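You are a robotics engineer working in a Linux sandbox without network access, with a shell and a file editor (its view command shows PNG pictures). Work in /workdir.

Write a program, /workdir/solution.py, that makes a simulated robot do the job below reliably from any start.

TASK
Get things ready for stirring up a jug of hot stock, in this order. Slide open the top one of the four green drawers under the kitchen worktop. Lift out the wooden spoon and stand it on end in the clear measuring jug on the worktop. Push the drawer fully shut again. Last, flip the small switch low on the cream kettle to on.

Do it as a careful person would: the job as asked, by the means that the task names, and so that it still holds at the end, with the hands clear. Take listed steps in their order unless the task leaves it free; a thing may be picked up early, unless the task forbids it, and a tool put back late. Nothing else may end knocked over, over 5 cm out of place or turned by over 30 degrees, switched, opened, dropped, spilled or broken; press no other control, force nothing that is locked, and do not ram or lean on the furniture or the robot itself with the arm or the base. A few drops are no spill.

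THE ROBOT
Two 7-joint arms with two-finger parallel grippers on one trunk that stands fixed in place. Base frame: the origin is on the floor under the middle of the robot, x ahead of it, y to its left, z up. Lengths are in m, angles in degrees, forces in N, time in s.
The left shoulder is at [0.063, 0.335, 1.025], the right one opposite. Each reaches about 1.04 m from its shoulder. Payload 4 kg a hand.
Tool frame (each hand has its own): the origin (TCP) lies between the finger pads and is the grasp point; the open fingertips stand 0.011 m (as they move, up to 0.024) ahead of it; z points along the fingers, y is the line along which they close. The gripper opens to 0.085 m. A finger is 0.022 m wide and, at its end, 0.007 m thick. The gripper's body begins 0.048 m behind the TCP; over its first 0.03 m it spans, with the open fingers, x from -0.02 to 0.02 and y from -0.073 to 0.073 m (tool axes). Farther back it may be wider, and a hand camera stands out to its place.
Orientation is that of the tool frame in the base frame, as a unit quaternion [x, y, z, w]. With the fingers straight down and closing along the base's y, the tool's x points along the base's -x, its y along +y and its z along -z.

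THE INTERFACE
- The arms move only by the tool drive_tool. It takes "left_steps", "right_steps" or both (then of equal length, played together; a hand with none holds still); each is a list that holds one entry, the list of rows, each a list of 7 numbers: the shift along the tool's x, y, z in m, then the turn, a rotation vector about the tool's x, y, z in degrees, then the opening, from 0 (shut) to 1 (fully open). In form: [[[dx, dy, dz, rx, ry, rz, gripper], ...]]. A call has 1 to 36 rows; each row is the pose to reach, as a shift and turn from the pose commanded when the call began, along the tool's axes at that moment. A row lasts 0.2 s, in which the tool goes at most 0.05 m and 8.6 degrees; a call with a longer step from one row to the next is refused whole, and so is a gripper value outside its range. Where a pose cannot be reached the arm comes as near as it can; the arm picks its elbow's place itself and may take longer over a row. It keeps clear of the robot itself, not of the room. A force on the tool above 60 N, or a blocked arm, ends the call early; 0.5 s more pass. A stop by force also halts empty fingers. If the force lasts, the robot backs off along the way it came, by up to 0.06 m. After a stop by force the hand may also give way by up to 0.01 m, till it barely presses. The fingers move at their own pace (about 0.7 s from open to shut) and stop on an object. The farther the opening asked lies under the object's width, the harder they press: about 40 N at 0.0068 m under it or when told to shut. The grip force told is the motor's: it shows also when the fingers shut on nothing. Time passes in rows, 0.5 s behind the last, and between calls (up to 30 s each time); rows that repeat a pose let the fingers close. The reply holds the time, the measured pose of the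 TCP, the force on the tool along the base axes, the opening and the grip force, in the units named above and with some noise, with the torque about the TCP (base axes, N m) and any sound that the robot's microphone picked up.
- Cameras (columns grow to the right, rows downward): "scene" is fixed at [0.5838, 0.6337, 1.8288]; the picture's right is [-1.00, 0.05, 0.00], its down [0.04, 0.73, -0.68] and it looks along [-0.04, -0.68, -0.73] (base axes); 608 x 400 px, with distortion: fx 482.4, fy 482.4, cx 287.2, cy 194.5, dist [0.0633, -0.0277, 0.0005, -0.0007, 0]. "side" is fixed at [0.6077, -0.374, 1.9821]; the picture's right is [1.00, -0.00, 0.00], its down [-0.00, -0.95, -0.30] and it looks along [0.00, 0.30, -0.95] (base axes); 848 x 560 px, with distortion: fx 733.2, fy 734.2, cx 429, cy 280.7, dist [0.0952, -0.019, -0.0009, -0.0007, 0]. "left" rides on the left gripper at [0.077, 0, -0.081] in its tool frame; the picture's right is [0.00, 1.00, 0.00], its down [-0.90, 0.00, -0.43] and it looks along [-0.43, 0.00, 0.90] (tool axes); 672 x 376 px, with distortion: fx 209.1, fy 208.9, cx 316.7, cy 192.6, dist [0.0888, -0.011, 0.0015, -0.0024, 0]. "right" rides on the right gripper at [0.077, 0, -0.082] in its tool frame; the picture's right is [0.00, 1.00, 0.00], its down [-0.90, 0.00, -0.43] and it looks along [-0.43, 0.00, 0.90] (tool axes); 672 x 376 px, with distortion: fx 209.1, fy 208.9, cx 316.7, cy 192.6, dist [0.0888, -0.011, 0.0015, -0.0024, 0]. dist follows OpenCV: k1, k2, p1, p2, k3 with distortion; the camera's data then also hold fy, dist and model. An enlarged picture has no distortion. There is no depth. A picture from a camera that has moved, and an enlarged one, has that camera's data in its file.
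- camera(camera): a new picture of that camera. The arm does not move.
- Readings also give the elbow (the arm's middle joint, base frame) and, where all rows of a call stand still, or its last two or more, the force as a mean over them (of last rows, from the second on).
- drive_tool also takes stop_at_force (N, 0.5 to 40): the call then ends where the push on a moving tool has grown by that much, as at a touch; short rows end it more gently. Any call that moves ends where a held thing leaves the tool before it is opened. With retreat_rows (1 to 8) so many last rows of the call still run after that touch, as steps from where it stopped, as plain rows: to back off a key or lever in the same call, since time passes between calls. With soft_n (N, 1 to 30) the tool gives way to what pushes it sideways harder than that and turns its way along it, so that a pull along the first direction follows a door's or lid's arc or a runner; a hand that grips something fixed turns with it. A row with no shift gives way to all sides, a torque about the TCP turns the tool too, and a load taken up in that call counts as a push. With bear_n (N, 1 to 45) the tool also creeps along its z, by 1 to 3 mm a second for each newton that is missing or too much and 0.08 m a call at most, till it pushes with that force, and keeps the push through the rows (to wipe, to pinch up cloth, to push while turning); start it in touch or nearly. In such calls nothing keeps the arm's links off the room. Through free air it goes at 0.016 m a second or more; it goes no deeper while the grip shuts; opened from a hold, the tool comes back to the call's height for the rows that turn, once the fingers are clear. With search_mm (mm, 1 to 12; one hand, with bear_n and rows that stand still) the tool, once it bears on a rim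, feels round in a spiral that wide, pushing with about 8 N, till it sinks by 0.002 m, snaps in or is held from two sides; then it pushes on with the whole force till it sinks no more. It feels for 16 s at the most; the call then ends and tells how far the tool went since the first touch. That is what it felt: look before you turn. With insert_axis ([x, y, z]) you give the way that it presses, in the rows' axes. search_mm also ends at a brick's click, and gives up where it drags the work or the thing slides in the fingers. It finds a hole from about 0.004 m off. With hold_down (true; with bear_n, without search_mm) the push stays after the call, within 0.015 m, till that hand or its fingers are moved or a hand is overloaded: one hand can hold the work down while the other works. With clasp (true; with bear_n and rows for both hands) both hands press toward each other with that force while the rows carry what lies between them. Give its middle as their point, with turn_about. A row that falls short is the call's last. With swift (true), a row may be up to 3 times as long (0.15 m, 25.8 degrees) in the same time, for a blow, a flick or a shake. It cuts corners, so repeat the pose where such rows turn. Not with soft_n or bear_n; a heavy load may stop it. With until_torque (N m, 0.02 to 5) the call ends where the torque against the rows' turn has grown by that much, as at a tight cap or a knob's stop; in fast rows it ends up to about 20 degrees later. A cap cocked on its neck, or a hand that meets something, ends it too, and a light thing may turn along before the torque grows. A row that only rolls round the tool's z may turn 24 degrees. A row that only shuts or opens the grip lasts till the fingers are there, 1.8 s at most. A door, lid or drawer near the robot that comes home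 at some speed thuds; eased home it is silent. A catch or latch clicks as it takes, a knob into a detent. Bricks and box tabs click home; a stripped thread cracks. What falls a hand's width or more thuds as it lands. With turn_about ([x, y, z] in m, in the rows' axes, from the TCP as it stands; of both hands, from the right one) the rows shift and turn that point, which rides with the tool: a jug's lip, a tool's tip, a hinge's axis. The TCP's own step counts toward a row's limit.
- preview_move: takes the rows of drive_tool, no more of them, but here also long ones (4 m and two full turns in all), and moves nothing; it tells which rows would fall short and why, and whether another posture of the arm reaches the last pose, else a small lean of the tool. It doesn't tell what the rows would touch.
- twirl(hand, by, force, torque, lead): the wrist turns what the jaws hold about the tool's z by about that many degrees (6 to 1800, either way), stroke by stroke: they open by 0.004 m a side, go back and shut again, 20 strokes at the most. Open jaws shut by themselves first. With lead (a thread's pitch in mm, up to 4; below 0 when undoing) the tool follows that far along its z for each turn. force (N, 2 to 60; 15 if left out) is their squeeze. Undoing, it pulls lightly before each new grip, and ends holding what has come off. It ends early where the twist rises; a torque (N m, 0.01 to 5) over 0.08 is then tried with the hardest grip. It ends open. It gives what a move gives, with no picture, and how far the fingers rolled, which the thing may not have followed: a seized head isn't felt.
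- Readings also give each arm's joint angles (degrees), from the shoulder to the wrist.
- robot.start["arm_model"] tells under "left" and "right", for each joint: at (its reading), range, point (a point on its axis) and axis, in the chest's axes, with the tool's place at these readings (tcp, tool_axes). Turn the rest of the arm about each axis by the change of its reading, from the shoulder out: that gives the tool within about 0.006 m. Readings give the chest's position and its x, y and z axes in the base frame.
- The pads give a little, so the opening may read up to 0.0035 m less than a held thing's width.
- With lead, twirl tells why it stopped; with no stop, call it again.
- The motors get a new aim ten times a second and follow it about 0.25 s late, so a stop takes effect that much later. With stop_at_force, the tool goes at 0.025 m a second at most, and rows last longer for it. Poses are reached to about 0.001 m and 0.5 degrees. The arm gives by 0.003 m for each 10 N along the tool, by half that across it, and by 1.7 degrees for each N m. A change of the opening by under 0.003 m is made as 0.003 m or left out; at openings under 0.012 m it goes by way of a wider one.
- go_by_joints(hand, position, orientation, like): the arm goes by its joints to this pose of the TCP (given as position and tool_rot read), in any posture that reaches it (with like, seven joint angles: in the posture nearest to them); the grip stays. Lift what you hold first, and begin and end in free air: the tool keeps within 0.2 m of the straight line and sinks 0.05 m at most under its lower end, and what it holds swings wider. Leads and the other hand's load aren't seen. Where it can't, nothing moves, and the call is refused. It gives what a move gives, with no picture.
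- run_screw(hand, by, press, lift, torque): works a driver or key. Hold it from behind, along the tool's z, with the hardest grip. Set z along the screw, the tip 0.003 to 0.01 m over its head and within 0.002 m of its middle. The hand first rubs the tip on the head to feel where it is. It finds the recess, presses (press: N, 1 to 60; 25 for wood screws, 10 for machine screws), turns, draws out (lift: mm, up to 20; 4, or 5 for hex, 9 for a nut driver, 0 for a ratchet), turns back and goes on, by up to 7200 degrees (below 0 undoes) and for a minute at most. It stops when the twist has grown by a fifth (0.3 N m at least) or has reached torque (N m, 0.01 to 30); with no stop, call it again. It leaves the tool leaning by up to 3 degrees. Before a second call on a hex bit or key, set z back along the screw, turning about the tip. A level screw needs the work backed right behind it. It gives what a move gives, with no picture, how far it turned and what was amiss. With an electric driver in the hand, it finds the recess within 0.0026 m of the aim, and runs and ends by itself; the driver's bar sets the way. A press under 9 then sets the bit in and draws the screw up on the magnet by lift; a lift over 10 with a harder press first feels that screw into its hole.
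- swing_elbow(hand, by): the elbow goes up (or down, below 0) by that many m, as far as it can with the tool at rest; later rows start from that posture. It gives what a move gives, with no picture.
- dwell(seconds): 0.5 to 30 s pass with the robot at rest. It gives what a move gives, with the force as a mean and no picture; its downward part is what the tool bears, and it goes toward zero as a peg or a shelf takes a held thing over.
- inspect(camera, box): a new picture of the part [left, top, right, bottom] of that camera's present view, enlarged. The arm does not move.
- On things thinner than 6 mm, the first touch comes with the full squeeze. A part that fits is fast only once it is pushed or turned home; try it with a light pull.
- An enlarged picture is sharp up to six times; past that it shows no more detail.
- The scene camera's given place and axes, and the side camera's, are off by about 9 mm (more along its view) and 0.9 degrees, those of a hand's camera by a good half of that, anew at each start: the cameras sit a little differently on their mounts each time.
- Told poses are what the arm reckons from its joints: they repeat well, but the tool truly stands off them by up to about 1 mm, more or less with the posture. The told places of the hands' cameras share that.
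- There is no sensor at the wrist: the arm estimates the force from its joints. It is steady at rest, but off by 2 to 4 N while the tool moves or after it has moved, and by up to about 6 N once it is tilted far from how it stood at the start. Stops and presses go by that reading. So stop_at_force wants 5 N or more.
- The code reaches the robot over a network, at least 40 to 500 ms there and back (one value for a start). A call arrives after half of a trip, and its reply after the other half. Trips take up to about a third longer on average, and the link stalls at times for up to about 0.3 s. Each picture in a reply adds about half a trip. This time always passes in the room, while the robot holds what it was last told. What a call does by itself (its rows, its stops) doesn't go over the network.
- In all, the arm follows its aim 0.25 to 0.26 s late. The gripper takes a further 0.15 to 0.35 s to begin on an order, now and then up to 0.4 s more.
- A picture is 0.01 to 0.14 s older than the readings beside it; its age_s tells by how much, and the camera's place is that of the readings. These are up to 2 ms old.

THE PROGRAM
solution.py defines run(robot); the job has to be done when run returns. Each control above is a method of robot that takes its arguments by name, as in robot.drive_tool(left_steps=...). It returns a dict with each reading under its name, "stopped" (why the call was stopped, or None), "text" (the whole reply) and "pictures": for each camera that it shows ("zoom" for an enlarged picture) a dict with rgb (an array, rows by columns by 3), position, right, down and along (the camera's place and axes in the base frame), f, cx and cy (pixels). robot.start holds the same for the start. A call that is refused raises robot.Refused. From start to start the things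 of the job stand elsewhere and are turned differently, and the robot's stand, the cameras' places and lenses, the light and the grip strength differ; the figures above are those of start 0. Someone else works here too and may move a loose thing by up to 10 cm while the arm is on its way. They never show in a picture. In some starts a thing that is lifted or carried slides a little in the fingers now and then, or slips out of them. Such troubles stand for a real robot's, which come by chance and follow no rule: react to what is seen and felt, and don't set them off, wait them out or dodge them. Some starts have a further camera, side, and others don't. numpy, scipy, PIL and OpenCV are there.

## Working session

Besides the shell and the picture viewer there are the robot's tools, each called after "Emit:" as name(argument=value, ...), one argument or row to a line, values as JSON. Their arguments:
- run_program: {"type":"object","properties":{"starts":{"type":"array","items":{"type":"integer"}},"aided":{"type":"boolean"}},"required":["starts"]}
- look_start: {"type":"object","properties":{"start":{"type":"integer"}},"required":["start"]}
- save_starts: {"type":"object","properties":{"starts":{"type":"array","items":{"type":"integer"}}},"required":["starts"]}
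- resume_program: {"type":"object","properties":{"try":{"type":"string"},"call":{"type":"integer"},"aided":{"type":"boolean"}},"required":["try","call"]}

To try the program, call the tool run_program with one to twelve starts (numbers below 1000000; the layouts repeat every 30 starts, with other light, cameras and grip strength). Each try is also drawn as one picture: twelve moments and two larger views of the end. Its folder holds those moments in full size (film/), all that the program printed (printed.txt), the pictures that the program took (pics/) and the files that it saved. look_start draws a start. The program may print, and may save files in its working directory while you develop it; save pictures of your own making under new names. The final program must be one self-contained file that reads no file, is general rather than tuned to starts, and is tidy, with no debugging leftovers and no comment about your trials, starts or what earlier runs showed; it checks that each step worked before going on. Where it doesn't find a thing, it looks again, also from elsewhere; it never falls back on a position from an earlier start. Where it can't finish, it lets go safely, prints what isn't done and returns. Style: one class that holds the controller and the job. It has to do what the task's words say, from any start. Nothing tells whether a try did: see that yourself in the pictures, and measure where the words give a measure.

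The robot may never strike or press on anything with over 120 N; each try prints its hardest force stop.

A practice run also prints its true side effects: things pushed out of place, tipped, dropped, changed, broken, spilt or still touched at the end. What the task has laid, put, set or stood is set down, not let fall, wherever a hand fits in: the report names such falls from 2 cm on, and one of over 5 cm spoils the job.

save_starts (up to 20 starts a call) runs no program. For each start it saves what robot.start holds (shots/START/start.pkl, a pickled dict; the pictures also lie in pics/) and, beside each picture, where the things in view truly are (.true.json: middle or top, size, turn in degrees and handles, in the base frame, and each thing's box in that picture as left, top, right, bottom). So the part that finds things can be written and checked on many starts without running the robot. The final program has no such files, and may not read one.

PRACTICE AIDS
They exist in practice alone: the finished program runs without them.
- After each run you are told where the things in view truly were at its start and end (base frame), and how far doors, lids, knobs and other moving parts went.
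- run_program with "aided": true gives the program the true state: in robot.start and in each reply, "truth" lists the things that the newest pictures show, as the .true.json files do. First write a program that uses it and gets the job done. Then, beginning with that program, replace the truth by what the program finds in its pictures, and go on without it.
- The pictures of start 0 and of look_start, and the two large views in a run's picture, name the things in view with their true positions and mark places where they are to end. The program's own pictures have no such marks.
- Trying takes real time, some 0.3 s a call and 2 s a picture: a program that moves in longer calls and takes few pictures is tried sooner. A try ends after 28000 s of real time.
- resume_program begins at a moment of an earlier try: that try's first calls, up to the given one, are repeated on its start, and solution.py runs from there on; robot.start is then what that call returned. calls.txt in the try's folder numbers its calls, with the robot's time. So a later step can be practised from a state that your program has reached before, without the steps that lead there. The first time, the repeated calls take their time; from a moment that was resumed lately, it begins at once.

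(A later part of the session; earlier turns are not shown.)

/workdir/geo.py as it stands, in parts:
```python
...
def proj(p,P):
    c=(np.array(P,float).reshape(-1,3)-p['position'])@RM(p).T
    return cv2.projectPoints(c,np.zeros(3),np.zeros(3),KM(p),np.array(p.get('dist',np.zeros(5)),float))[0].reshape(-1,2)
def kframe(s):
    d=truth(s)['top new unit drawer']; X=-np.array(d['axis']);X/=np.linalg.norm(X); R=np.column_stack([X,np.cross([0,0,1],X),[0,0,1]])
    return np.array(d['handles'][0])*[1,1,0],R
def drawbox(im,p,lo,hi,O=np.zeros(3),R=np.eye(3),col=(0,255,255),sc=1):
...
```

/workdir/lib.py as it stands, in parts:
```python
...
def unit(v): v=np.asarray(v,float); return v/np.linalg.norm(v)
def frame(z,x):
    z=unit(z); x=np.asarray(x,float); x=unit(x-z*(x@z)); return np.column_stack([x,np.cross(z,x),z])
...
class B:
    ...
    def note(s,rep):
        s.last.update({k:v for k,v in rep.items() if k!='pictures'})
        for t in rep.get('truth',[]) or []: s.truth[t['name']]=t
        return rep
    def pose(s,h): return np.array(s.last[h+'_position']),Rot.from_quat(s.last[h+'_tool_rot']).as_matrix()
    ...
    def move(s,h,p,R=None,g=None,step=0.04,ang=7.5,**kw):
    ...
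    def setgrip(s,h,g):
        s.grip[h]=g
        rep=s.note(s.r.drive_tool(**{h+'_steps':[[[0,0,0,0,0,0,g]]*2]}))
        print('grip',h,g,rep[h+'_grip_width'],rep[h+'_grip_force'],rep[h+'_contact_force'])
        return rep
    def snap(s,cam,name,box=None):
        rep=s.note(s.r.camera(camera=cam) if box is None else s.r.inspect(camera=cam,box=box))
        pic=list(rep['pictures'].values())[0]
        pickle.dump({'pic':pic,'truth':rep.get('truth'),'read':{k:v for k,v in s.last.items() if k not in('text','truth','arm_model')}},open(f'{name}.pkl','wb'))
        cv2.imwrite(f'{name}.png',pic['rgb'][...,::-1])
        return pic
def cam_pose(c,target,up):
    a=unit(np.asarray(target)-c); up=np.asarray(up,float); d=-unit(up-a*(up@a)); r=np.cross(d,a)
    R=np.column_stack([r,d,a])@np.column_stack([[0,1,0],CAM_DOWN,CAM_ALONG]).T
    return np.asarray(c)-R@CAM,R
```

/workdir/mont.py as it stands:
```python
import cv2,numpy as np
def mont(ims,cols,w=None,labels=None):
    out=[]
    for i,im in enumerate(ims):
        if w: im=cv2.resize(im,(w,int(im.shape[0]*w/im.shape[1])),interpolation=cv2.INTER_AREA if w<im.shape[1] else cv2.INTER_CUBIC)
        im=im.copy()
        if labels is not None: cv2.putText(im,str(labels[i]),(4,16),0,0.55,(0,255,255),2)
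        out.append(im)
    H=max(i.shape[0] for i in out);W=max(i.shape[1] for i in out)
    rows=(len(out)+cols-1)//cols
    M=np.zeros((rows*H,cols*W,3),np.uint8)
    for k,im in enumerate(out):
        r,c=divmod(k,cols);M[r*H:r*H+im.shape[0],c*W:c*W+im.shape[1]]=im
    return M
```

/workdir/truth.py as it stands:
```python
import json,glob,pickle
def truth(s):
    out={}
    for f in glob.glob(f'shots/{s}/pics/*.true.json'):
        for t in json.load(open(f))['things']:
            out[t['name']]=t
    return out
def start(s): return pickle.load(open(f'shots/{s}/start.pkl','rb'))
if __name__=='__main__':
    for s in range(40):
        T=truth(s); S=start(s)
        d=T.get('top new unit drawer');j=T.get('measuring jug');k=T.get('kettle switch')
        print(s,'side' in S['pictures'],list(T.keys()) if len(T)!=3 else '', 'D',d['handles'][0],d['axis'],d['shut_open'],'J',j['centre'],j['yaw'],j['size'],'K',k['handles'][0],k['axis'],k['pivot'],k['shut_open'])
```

View /workdir/v/a.png

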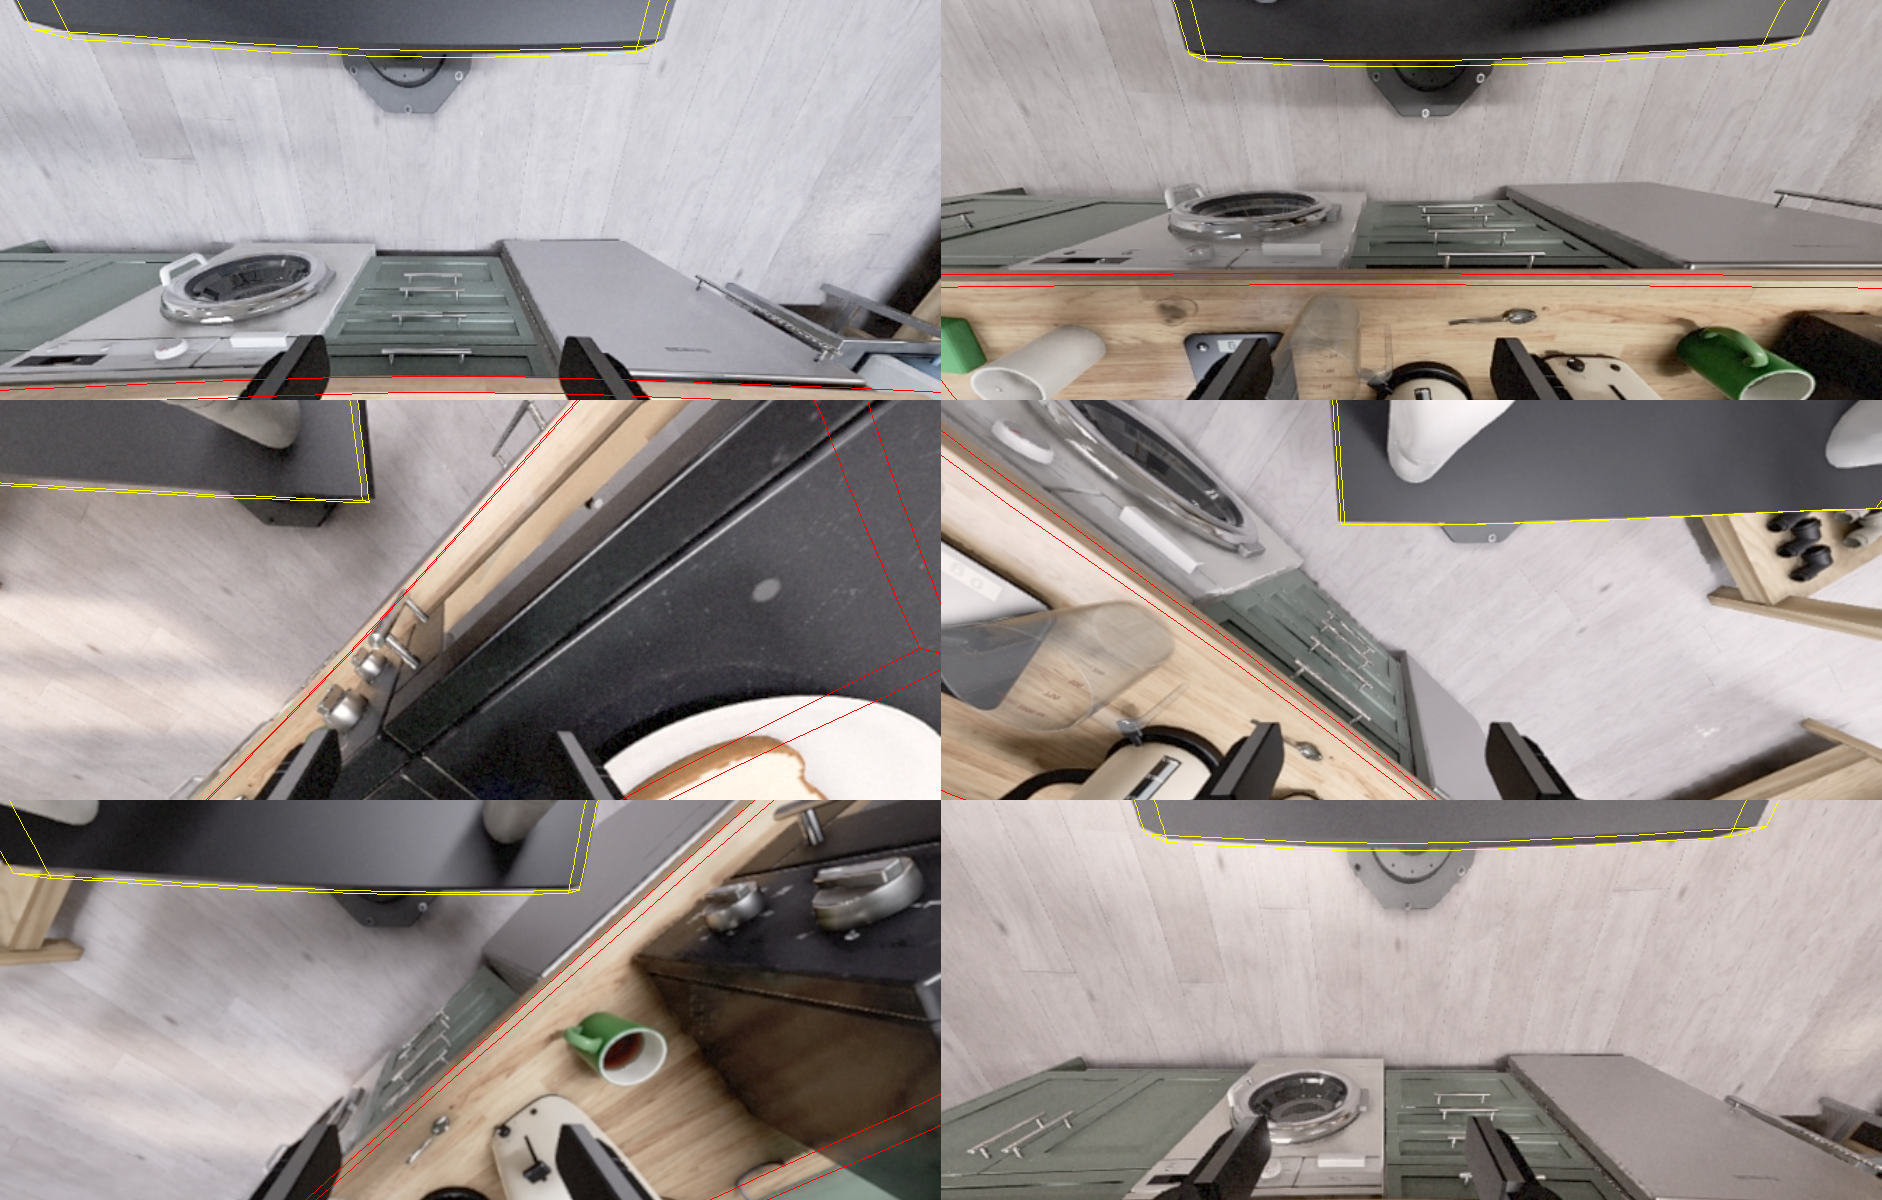

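```bash
cd /workdir
cat > e2.py <<'E'
def run(robot):
    b=B(robot)
    H=np.array(b.truth['top new unit drawer']['handles'][0]); X=-unit(b.truth['top new unit drawer']['axis']); Z=np.array([0,0,1.]); Y=np.cross(Z,X)
    O=H*[1,1,0]; K=lambda x,y,z:O+x*X+y*Y+z*Z
    b.move('right',[0.45,-0.25,1.1],g=0.)
    p,R=cam_pose(np.array([0.45,0.35,1.25]),np.array([0.45,-0.25,1.25]),[-1,0,0])
    b.move('left',[0.45,0.28,1.2],g=1)
    b.move('left',p,R)
    b.snap('left','h0',[216,110,416,260])
    b.move('right',[0.45,-0.25,1.1],frame(-Z,Y),g=0.)
    b.snap('left','h1',[216,110,416,260])
    b.setgrip('right',0.5)
    b.snap('left','h2',[216,110,416,260])
    p,R=cam_pose(np.array([0.45,0.25,1.35]),K(0.3,0,1.4),-Z)
    b.move('left',[0.4,0.3,1.2],frame(-Z,-X))
    h='right'
    for i,(c,t) in enumerate([(K(-0.2,-0.3,1.3),K(0.12,-0.25,0.97)),(K(0.0,-0.29,1.32),K(0.1,-0.27,0.97)),(K(-0.15,-0.4,1.12),K(0.15,-0.25,0.97))]):
        p,R=cam_pose(c,t,-X-Z)
        b.move(h,p,R,g=1)
        b.snap(h,f'k{i}'); b.snap(h,f'k{i}z',[200,110,430,260])
        if i==2: b.snap(h,f'k{i}zz',[290,150,402,215])
    b.snap('side','ks',[500,160,800,440])
    q=np.array(b.last['left_joint angles']); p,R=b.pose('left')
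    rep=robot.go_by_joints(hand='left',position=list(map(float,p+[0,0.1,0])),orientation=list(map(float,Rot.from_matrix(R).as_quat())),like=list(map(float,q+[20,0,-20,0,0,0,0])))
    print(q); print(rep['text']); b.note(rep)
    rep=robot.preview_move(left_steps=[[[0,0,0.1,0,0,0,1],[-1.0,0,0.1,0,0,0,1]]]); print(rep)
    rep=robot.preview_move(left_steps=[[[0,0,0.1,0,0,0,1]]]); print(rep)
E
cat lib.py e2.py > solution.py
```

```text
(no output)
```

Emit:
run_program(
  starts=[0],
  aided=true,
)

```text
start 0: the program ran to its end; ended at 31 s after 23 calls; force stops 0; side effects: none; picture: runs/004_start0/film.png
truly, at the start (base frame, m): top new unit drawer middle [0.975, 0.095, 0.778], slid to 0.0 (shut 0.0, open 0.475); measuring jug middle [0.797, -0.18, 0.982], turned 90.0 degrees; kettle switch middle [0.91, -0.118, 0.948], turned to 0.0 degrees (shut 0.0, open 14.0)
truly, at the end (base frame, m): top new unit drawer middle [0.975, 0.095, 0.778], slid to 0.0 (shut 0.0, open 0.475); measuring jug middle [0.797, -0.18, 0.982], turned 90.0 degrees; kettle switch middle [0.91, -0.118, 0.948], turned to 0.0 degrees (shut 0.0, open 14.0); kitchen scale tare button middle [0.842, -0.405, 0.929], slid to -0.0 (shut 0.0, open 0.002); kitchen scale middle [0.928, -0.35, 0.919], turned -90.0 degrees; kettle lid middle [0.984, -0.036, 1.125], turned to -0.0 degrees (shut 0.0, open 82.0); kettle middle [0.993, -0.062, 1.024], turned -70.0 degrees; washing machine soap drawer middle [0.835, -0.306, 0.75], slid to 0.0 (shut 0.0, open 0.2); microwave power dial middle [0.758, 0.557, 1.104], turned to 180.0 degrees (shut 0.0, open 180.0); mug middle [0.848, -0.62, 0.957], turned -70.0 degrees; washing machine program dial middle [0.744, -0.482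, 0.756], turned to -0.0 degrees (shut 0.0, open 315.0); teaspoon middle [0.798, 0.07, 0.917], turned 100.0 degrees; kettle base middle [0.982, -0.033, 0.921], turned -70.0 degrees; microwave timer dial middle [0.758, 0.557, 1.007], turned to 0.0 degrees (shut 0.0, open 300.0)
truly, parts that move: top new unit drawer slides from 0 (shut) to 475 (open) mm: 0 at the start, 0 to 0 on the way, 0 at the end; kettle switch turns from 0 (shut) to 14 (open) degrees: 0 at the start, 0 to 0 on the way, 0 at the end; kettle lid turns from 0 (shut) to 82 (open) degrees: -0 at the start, -0 to -0 on the way, -0 at the end; kitchen scale tare button slides from 0 (shut) to 2 (open) mm: -0 at the start, -0 to -0 on the way, -0 at the end; washing machine soap drawer slides from 0 (shut) to 200 (open) mm: 0 at the start, 0 to 0 on the way, 0 at the end; washing machine program dial turns from 0 (shut) to 315 (open) degrees: -0 at the start, -0 to -0 on the way, -0 at the end; microwave power dial turns from 0 (shut) to 180 (open) degrees: 180 at the start, 180 to 180 on the way, 180 at the end; microwave timer dial turns from 0 (shut) to 300 (open) degrees: 0 at the start, 0 to 0 on the way, 0 at the end
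en': [0.0, 0.475]}, {'name': 'measuring jug', 'centre': [0.797, -0.18, 0.982], 'size': [0.173, 0.12, 0.145], 'yaw': 90.0, 'tilt': 0, 'foot_top_z': [0.91, 1.055], 'handles': [[0.797, -0.1, 0.99]]}, {'name': 'kettle switch', 'centre': [0.91, -0.118, 0.948], 'handles': [[0.907, -0.122, 0.952]], 'moves': 'turns', 'axis': [0.77, -0.64, 0.0], 'pivot': [0.935, -0.088, 0.948], 'now': 0.0, 'shut_open': [0.0, 14.0]}, {'name': 'kitchen scale tare button', 'centre': [0.842, -0.405, 0.929], 'handles': [[0.842, -0.405, 0.931]], 'moves': 'slides', 'axis': [0.0, 0.0, -1.0], 'now': -0.0, 'shut_open': [0.0, 0.002]}, {'name': 'kitchen scale', 'centre': [0.928, -0.35, 0.919], 'size': [0.17, 0.22, 0.018], 'yaw': -90.0, 'tilt': 0, 'foot_top_z': [0.91, 0.928]}, {'name': 'kettle lid', 'centre': [0.984, -0.036, 1.125], 'handles': [[0.977, -0.021, 1.148]], 'moves': 'turns', 'axis': [0.94, 0.34, 0.0], 'pivot': [1.003, -0.091, 1.125], 'now': -0.0, 'shut_open': [0.0, 82.0]}, {'name': 'kettle', 'centre': [0.993, -0.062, 1.024], 'size': [0.219, 0.156, 0.196], 'yaw': -70.0, 'tilt': 0, 'foot_top_z': [0.926, 1.122], 'handles': [[1.025, -0.15, 1.039]]}, {'name': 'washing machine soap drawer', 'centre': [0.835, -0.306, 0.75], 'handles': [[0.73, -0.302, 0.731]], 'moves': 'slides', 'axis': [-1.0, 0.0, 0.0], 'now': 0.0, 'shut_open': [0.0, 0.2]}, {'name': 'microwave power dial', 'centre': [0.758, 0.557, 1.104], 'handles': [[0.758, 0.557, 1.104]], 'moves': 'turns', 'axis': [1.0, 0.0, 0.0], 'pivot': [0.772, 0.557, 1.104], 'now': 180.0, 'shut_open': [0.0, 180.0]}, {'name': 'mug', 'centre': [0.848, -0.62, 0.957], 'size': [0.116, 0.078, 0.095], 'yaw': -70.0, 'tilt': 0, 'foot_top_z': [0.91, 1.005], 'handles': [[0.867, -0.67, 0.965]]}, {'name': 'washing machine program dial', 'centre': [0.744, -0.482, 0.756], 'handles':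 [[0.742, -0.482, 0.756]], 'moves': 'turns', 'axis': [1.0, 0.0, 0.0], 'pivot': [0.754, -0.481, 0.756], 'now': -0.0, 'shut_open': [0.0, 315.0]}, {'name': 'teaspoon', 'centre': [0.798, 0.07, 0.917], 'size': [0.14, 0.029, 0.014], 'yaw': 100.0, 'tilt': 0, 'foot_top_z': [0.91, 0.924], 'handles': [[0.801, 0.051, 0.917]]}, {'name': 'kettle base', 'centre': [0.982, -0.033, 0.921], 'size': [0.179, 0.179, 0.023], 'yaw': -70.0, 'tilt': 0, 'foot_top_z': [0.91, 0.933]}, {'name': 'microwave timer dial', 'centre': [0.758, 0.557, 1.007], 'handles': [[0.758, 0.557, 1.007]], 'moves': 'turns', 'axis': [1.0, 0.0, 0.0], 'pivot': [0.772, 0.557, 1.007], 'now': 0.0, 'shut_open': [0.0, 300.0]}], 'pictures': {}}
```

```bash
cd /workdir; cut -c1-420 runs/004_start0/printed.txt | grep -v '^right_\|chest'; python3 - <<'E'
from geo import *
from mont import mont
from scipy.spatial.transform import Rotation as Rot
ims=[]
for n in ['h0','h1','h2']:
    d=pickle.load(open(f'runs/004_start0/{n}.pkl','rb')); p=d['pic']; im=p['rgb'][...,::-1].copy(); im=np.uint8(255*(im/255.)**0.6)
    P=np.array(d['read']['right_position']); R=Rot.from_quat(d['read']['right_tool_rot']).as_matrix()
    ax=0 if n=='h0' else 1
    for z in np.arange(-0.3,0.051,0.05):
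        a=np.zeros((2,3));a[:,2]=z;a[:,ax]=[-.1,.1]; cv2.polylines(im,[np.int32(proj(p,a@R.T+P))],False,(0,0,255),1)
    for x in np.arange(-0.1,0.101,0.05):
        a=np.zeros((2,3));a[:,2]=[-.3,.05];a[:,ax]=x; cv2.polylines(im,[np.int32(proj(p,a@R.T+P))],False,(0,0,255),1)
    ims.append(im)
for n in ['k0z','k1z','k2z','k2zz','ks','k1']: ims.append(cv2.imread(f'runs/004_start0/{n}.png'))
cv2.imwrite('v/a.png',mont(ims,3,w=640))
E
```

```text
move right t=2.1 to [ 0.45 -0.25  1.1 ] err 0.7mm 0.4deg stop=None F=[-1.8, 1.7, 3.6] w=0.0 q=[16.4, 11.6, 6.5, 83.4, -1.3, 85.3, 170.3] pics=[]
move left t=3.9 to [0.45 0.28 1.2 ] err 0.5mm 0.3deg stop=None F=[-0.6, -2.1, -0.3] w=0.0851 q=[8.7, 12.0, 2.3, 64.6, -0.6, 103.4, 173.5] pics=[]
move left t=7.6 to [0.485 0.244 1.25 ] err 1.1mm 0.3deg stop=None F=[-0.6, 1.7, 2.2] w=0.0851 q=[-45.2, 63.4, -80.1, 60.7, -28.6, 101.2, 175.2] pics=[]
move right t=11.3 to [ 0.45 -0.25  1.1 ] err 0.5mm 0.3deg stop=None F=[-1.9, 3.2, 2.3] w=0.0 q=[23.5, 11.4, 15.5, 84.0, -3.2, 84.9, 81.8] pics=[]
grip right 0.5 0.0424 0.1 [-2.0, 3.1, 2.3]
move left t=17.3 to [0.4 0.3 1.2] err 0.9mm 0.4deg stop=None F=[-0.5, -0.5, 0.2] w=0.0851 q=[-52.2, 20.0, -85.6, 71.7, 20.4, 105.8, 152.8] pics=[]
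move right t=20.7 to [ 0.628 -0.193  1.248] err 1.2mm 0.3deg stop=None F=[-1.2, 1.0, 2.3] w=0.0851 q=[13.1, 29.7, 1.5, 31.7, -2.4, 99.7, 170.9] pics=[]
move right t=23.6 to [ 0.792 -0.188  1.228] err 143.6mm 24.7deg stop=None F=[-0.9, 0.8, 0.8] w=0.0851 q=[11.6, 44.3, -15.4, 2.9, 12.8, 117.1, 169.5] pics=[]
move right t=27.3 to [ 0.684 -0.266  1.106] err 2.0mm 0.4deg stop=None F=[-0.7, 1.7, 3.8] w=0.0851 q=[-45.8, 39.6, -71.4, 80.0, 22.6, 45.9, 175.4] pics=[]
[-52.2  20.1 -85.6  71.6  20.3 105.9 152.9]
t: 30.8
left_position: [0.3994, 0.4014, 1.2008]
left_tool_rot: [0.002, 1.0, -0.005, -0.004]
left_contact_force: [1.2, -0.5, 0.3]
left_ft_torque: [0.06, -0.03, -0.16]
left_grip_width: 0.0851
left_grip_force: 0.0
left_joint angles: [-63.9, 32.8, -103.3, 70.5, 34.4, 113.5, 153.7]
left_elbow: [0.1461, 0.536, 1.3821]
{'stopped': None, 'text': 'left hand would fall short: row 2 (row 2: joint 6, 7 at its end (1 is at the shoulder); short by 0.727 m and 0.0 degrees; no clear posture reaches the last pose from here)', 'left hand would fall short': 'row 2 (row 2: joint 6, 7 at its end (1 is at the shoulder); short by 0.727 m and 0.0 degrees; no clear posture reaches the last pose from here)', 'truth': [{'name': 'top new unit drawer', 
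{'stopped': None, 'text': 'every row is in reach', 'every row is in reach': '', 'truth': [{'name': 'top new unit drawer', 'centre': [0.975, 0.095, 0.778], 'handles': [[0.73, 0.095, 0.796]], 'moves': 'slides', 'axis': [-1.0, 0.0, 0.0], 'now': 0.0, 'shut_open': [0.0, 0.475]}, {'name': 'measuring jug', 'centre': [0.797, -0.18, 0.982], 'size': [0.173, 0.12, 0.145], 'yaw': 90.0, 'tilt': 0, 'foot_top_z': [0.91, 1.055], 'ha
```

View /workdir/v/a.png

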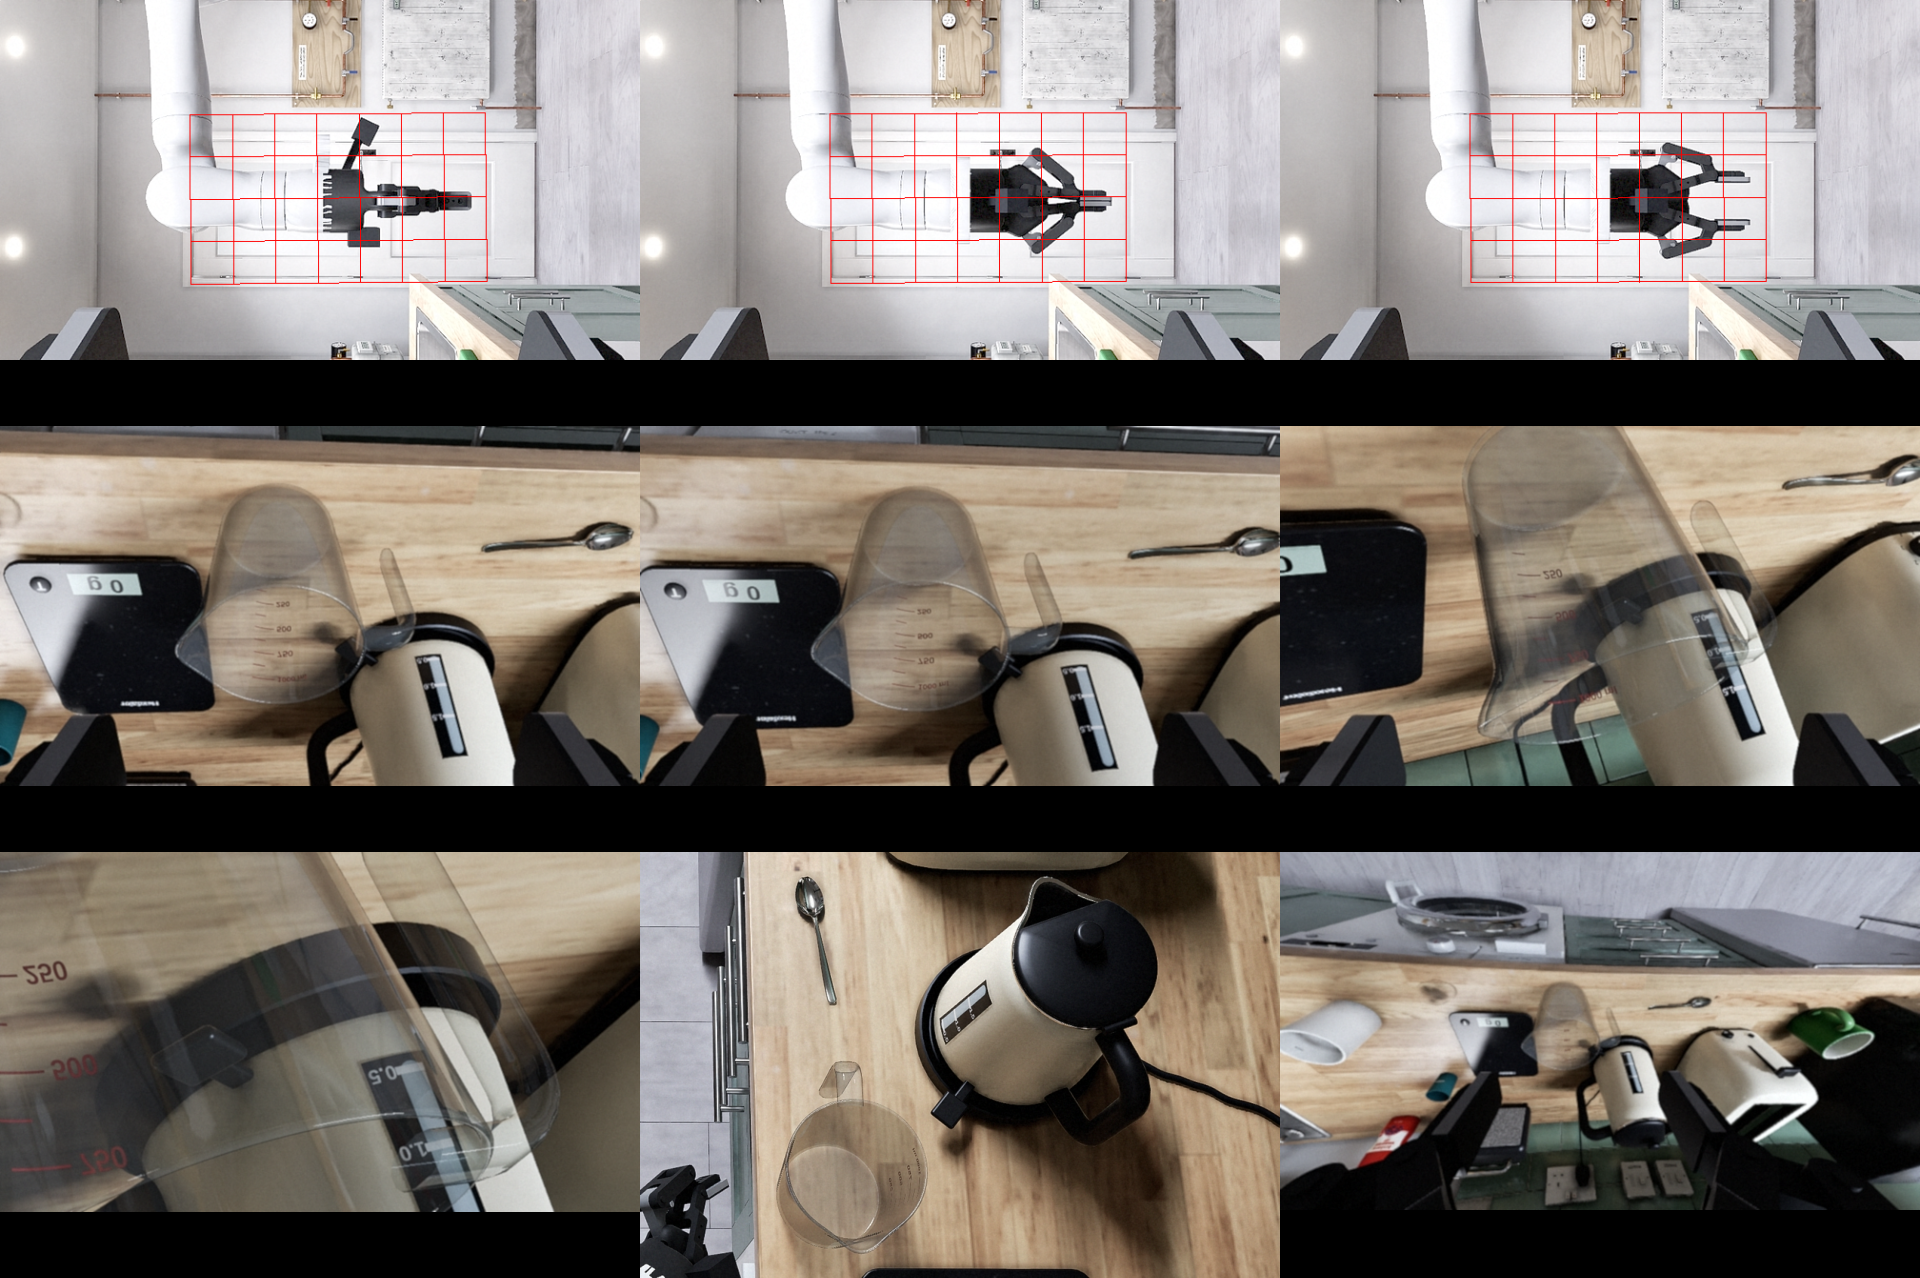

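```bash
cd /workdir
cat > kin.py <<'E'
import numpy as np
from scipy.spatial.transform import Rotation as Rot
from truth import start
class Kin:
    def __init__(s,S,h):
        m=S['arm_model'][h]; c=np.array(S['chest position'])
        s.at=np.array(m['at']); s.lim=np.array(m['range']); s.p=np.array(m['point'])+c; s.a=np.array(m['axis']); s.a/=np.linalg.norm(s.a,axis=1,keepdims=True)
        s.tcp=np.array(m['tcp'])+c; s.R=np.array(m['tool_axes']).T
    def fk(s,q):
        R=np.eye(3);t=np.zeros(3);A=[];P=[]
        for j in range(7):
            Rj=Rot.from_rotvec(s.a[j]*np.radians(q[j]-s.at[j])).as_matrix()
            t=t+R@(s.p[j]-Rj@s.p[j]);R=R@Rj;A.append(R@s.a[j]);P.append(R@s.p[j]+t)
        p=R@s.tcp+t;A=np.array(A);P=np.array(P)
        return p,R@s.R,np.vstack([np.cross(A,p-P).T,A.T]),P
    def track(s,q,q1,n=40):
        p0,R0,_,_=s.fk(q);p1,R1,_,_=s.fk(q1);w=Rot.from_matrix(R1@R0.T).as_rotvec();q=np.array(q,float)
        for k in range(1,n+1):
            pt=p0+(p1-p0)*k/n;Rt=Rot.from_rotvec(w*k/n).as_matrix()@R0
            for _ in range(3):
                p,R,J,_=s.fk(q);e=np.r_[pt-p,Rot.from_matrix(Rt@R.T).as_rotvec()]
                q+=np.degrees(J.T@np.linalg.solve(J@J.T+1e-5*np.eye(6),e))
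        return q
if __name__=='__main__':
    import re,ast
    for f in ['runs/003_start0/printed.txt','runs/004_start0/printed.txt']:
        S=start(0);K={h:Kin(S,h) for h in('left','right')};prev={h:K[h].at for h in K}
        for l in open(f):
            m=re.match(r'move (\w+) .* to \[(.*?)\] .* q=(\[.*?\])',l)
            if m:
                h=m[1];q=np.array(ast.literal_eval(m[3]));k=K[h];qq=k.track(prev[h],q)
                print(h,'fkerr',np.round((k.fk(q)[0]-np.array(m[2].split(),float))*1000),'real',q,'mine-real',np.round(qq-q),'elb',np.round(k.fk(qq)[3][3]-k.fk(q)[3][3],3));prev[h]=q
E
python3 kin.py
```

```text
left fkerr [0. 1. 0.] real [ 28.3  16.6  -6.4  80.4  10.1  71.9 143.5] mine-real [ 1. -0.  1.  0. -0. -0.  0.] elb [-0.001 -0.001  0.   ]
left fkerr [ 0. -2. -1.] real [ 46.3  51.3   8.6 121.8 138.9  55.2  89.5] mine-real [ 1.  0.  1.  0.  0. -1. -1.] elb [-0.003 -0.004 -0.001]
left fkerr [0. 1. 2.] real [ 38.1  61.   10.6 103.3 144.8  46.6  91.5] mine-real [-0. -0. -0. -0. -0.  0.  0.] elb [0. 0. 0.]
left fkerr [1. 0. 1.] real [ 43.1  59.4   8.4 115.9 142.3  56.8  86.9] mine-real [-0. -0. -0. -0. -0.  0.  0.] elb [0. 0. 0.]
left fkerr [-1.  1. -0.] real [ 49.8  59.4   5.3 127.  136.5  66.2  81.5] mine-real [-0. -0. -0. -0. -0.  0.  0.] elb [0. 0. 0.]
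left fkerr [1. 1. 0.] real [ 57.7  60.8   0.8 135.5 128.   73.6  75.3] mine-real [ 0. -0.  0.  0.  0. -0. -0.] elb [-0. -0.  0.]
left fkerr [-0.  1. -0.] real [ 68.6  63.8  -5.9 141.  114.4  78.9  68. ] mine-real [ 0. -0.  0.  0.  0. -0. -0.] elb [-0. -0.  0.]
left fkerr [-1. -2. -1.] real [ 72.8  62.5  -8.9 143.1 109.1  79.5  66.9] mine-real [ 0. -0.  0.  0.  0. -0. -0.] elb [-0.001 -0.     0.   ]
left fkerr [-1. -1. -0.] real [ 47.8  21.3 -40.3 140.1  89.1  77.8 114.9] mine-real [ 22.  -5.  28.   1.  -0. -11.   0.] elb [-0.058 -0.005  0.01 ]
left fkerr [0. 1. 1.] real [ 2.110e+01  5.380e+01 -1.000e-01  2.180e+01 -5.900e+00  1.179e+02
  1.565e+02] mine-real [ -5.   2. -32.  -1.  25.   1.  -7.] elb [ 0.016  0.028 -0.01 ]
right fkerr [-1. -1.  0.] real [ 16.4  11.6   6.5  83.4  -1.3  85.3 170.3] mine-real [ 1. -0.  1.  0. -0.  0.  0.] elb [-0.     0.001 -0.   ]
left fkerr [ 1. -0. -0.] real [  8.7  12.    2.3  64.6  -0.6 103.4 173.5] mine-real [ 1. -0.  1.  0. -0.  0.  0.] elb [-0.    -0.001  0.   ]
left fkerr [-1. -1.  0.] real [-45.2  63.4 -80.1  60.7 -28.6 101.2 175.2] mine-real [ 21. -20.  70.   1. -42.  27.  24.] elb [ 0.006 -0.151  0.112]
right fkerr [-0.  0. -0.] real [23.5 11.4 15.5 84.  -3.2 84.9 81.8] mine-real [ 2.  0.  2.  0. -0.  0.  0.] elb [-0.     0.003 -0.   ]
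left fkerr [-0.  1.  0.] real [-52.2  20.  -85.6  71.7  20.4 105.8 152.8] mine-real [ 4. -7. 16.  0. -8. -2.  9.] elb [-0.023 -0.042  0.013]
right fkerr [ 1. -1. -0.] real [ 13.1  29.7   1.5  31.7  -2.4  99.7 170.9] mine-real [-0.  0. -1. -0.  1. -0. -0.] elb [ 0.    -0.001 -0.   ]
right fkerr [-142.   -5.   17.] real [ 11.6  44.3 -15.4   2.9  12.8 117.1 169.5] mine-real [  0.  -1.  17.   0. -17.   0.   1.] elb [-0.002  0.002  0.001]
right fkerr [-0.  2.  1.] real [-45.8  39.6 -71.4  80.   22.6  45.9 175.4] mine-real [ 15. -13.  36.   1. -39.  -1.  28.] elb [-0.02   0.096  0.049]
```

```bash
cd /workdir
python3 - <<'E'
from geo import *
from mont import mont
ims=[];O,R=kframe(0)
def drawer(im,p,d):
    drawbox(im,p,[0.030-d,-0.298,0.707],[0.048-d,0.298,0.85],O,R)
    drawbox(im,p,[0.064-d,-0.225,0.759],[0.5-d,0.225,0.83],O,R,(0,0,255))
    drawbox(im,p,[-d-.006,-0.1,0.79],[-d+.006,0.1,0.802],O,R,(255,0,0))
    drawbox(im,p,[0.007,-1,0.87],[0.62,1,0.91],O,R,(255,0,255))
for n,d in [('d5z',.32),('d2',0),('d1z',0)]:
    p=pickle.load(open(f'runs/003_start0/{n}.pkl','rb'))['pic']; im=p['rgb'][...,::-1].copy(); drawer(im,p,d)
    if d==0:
        for z in (.652,.509,.31): drawbox(im,p,[-.006,-0.1,z-.006],[.006,0.1,z+.006],O,R,(255,0,0))
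    ims.append(im)
for s,c in [(29,'scene'),(3,'side'),(5,'side'),(2,'side'),(17,'scene'),(9,'side')]:
    p=start(s)['pictures'][c]; im=p['rgb'][...,::-1].copy(); O,R=kframe(s)
    drawbox(im,p,[-0.13,-0.13,1.42],[0.05,0.13,1.62])
    drawbox(im,p,[-0.08,-0.03,0.74],[-0.02,0.03,1.42],col=(0,255,0))
    drawbox(im,p,[-0.03,0.31,0.0],[0.6,0.9,0.86],O,R,(0,0,255))
    drawbox(im,p,[-0.05,-0.85,0.2],[0.6,-0.35,0.68],O,R,(255,0,255))
    drawbox(im,p,[-1.9,-1.5,0.0],[-1.25,0.7,0.9],O,R,(255,255,0))
    ims.append(im)
cv2.imwrite('v/a.png',mont(ims,3,w=640))
E
```

```text
(no output)
```

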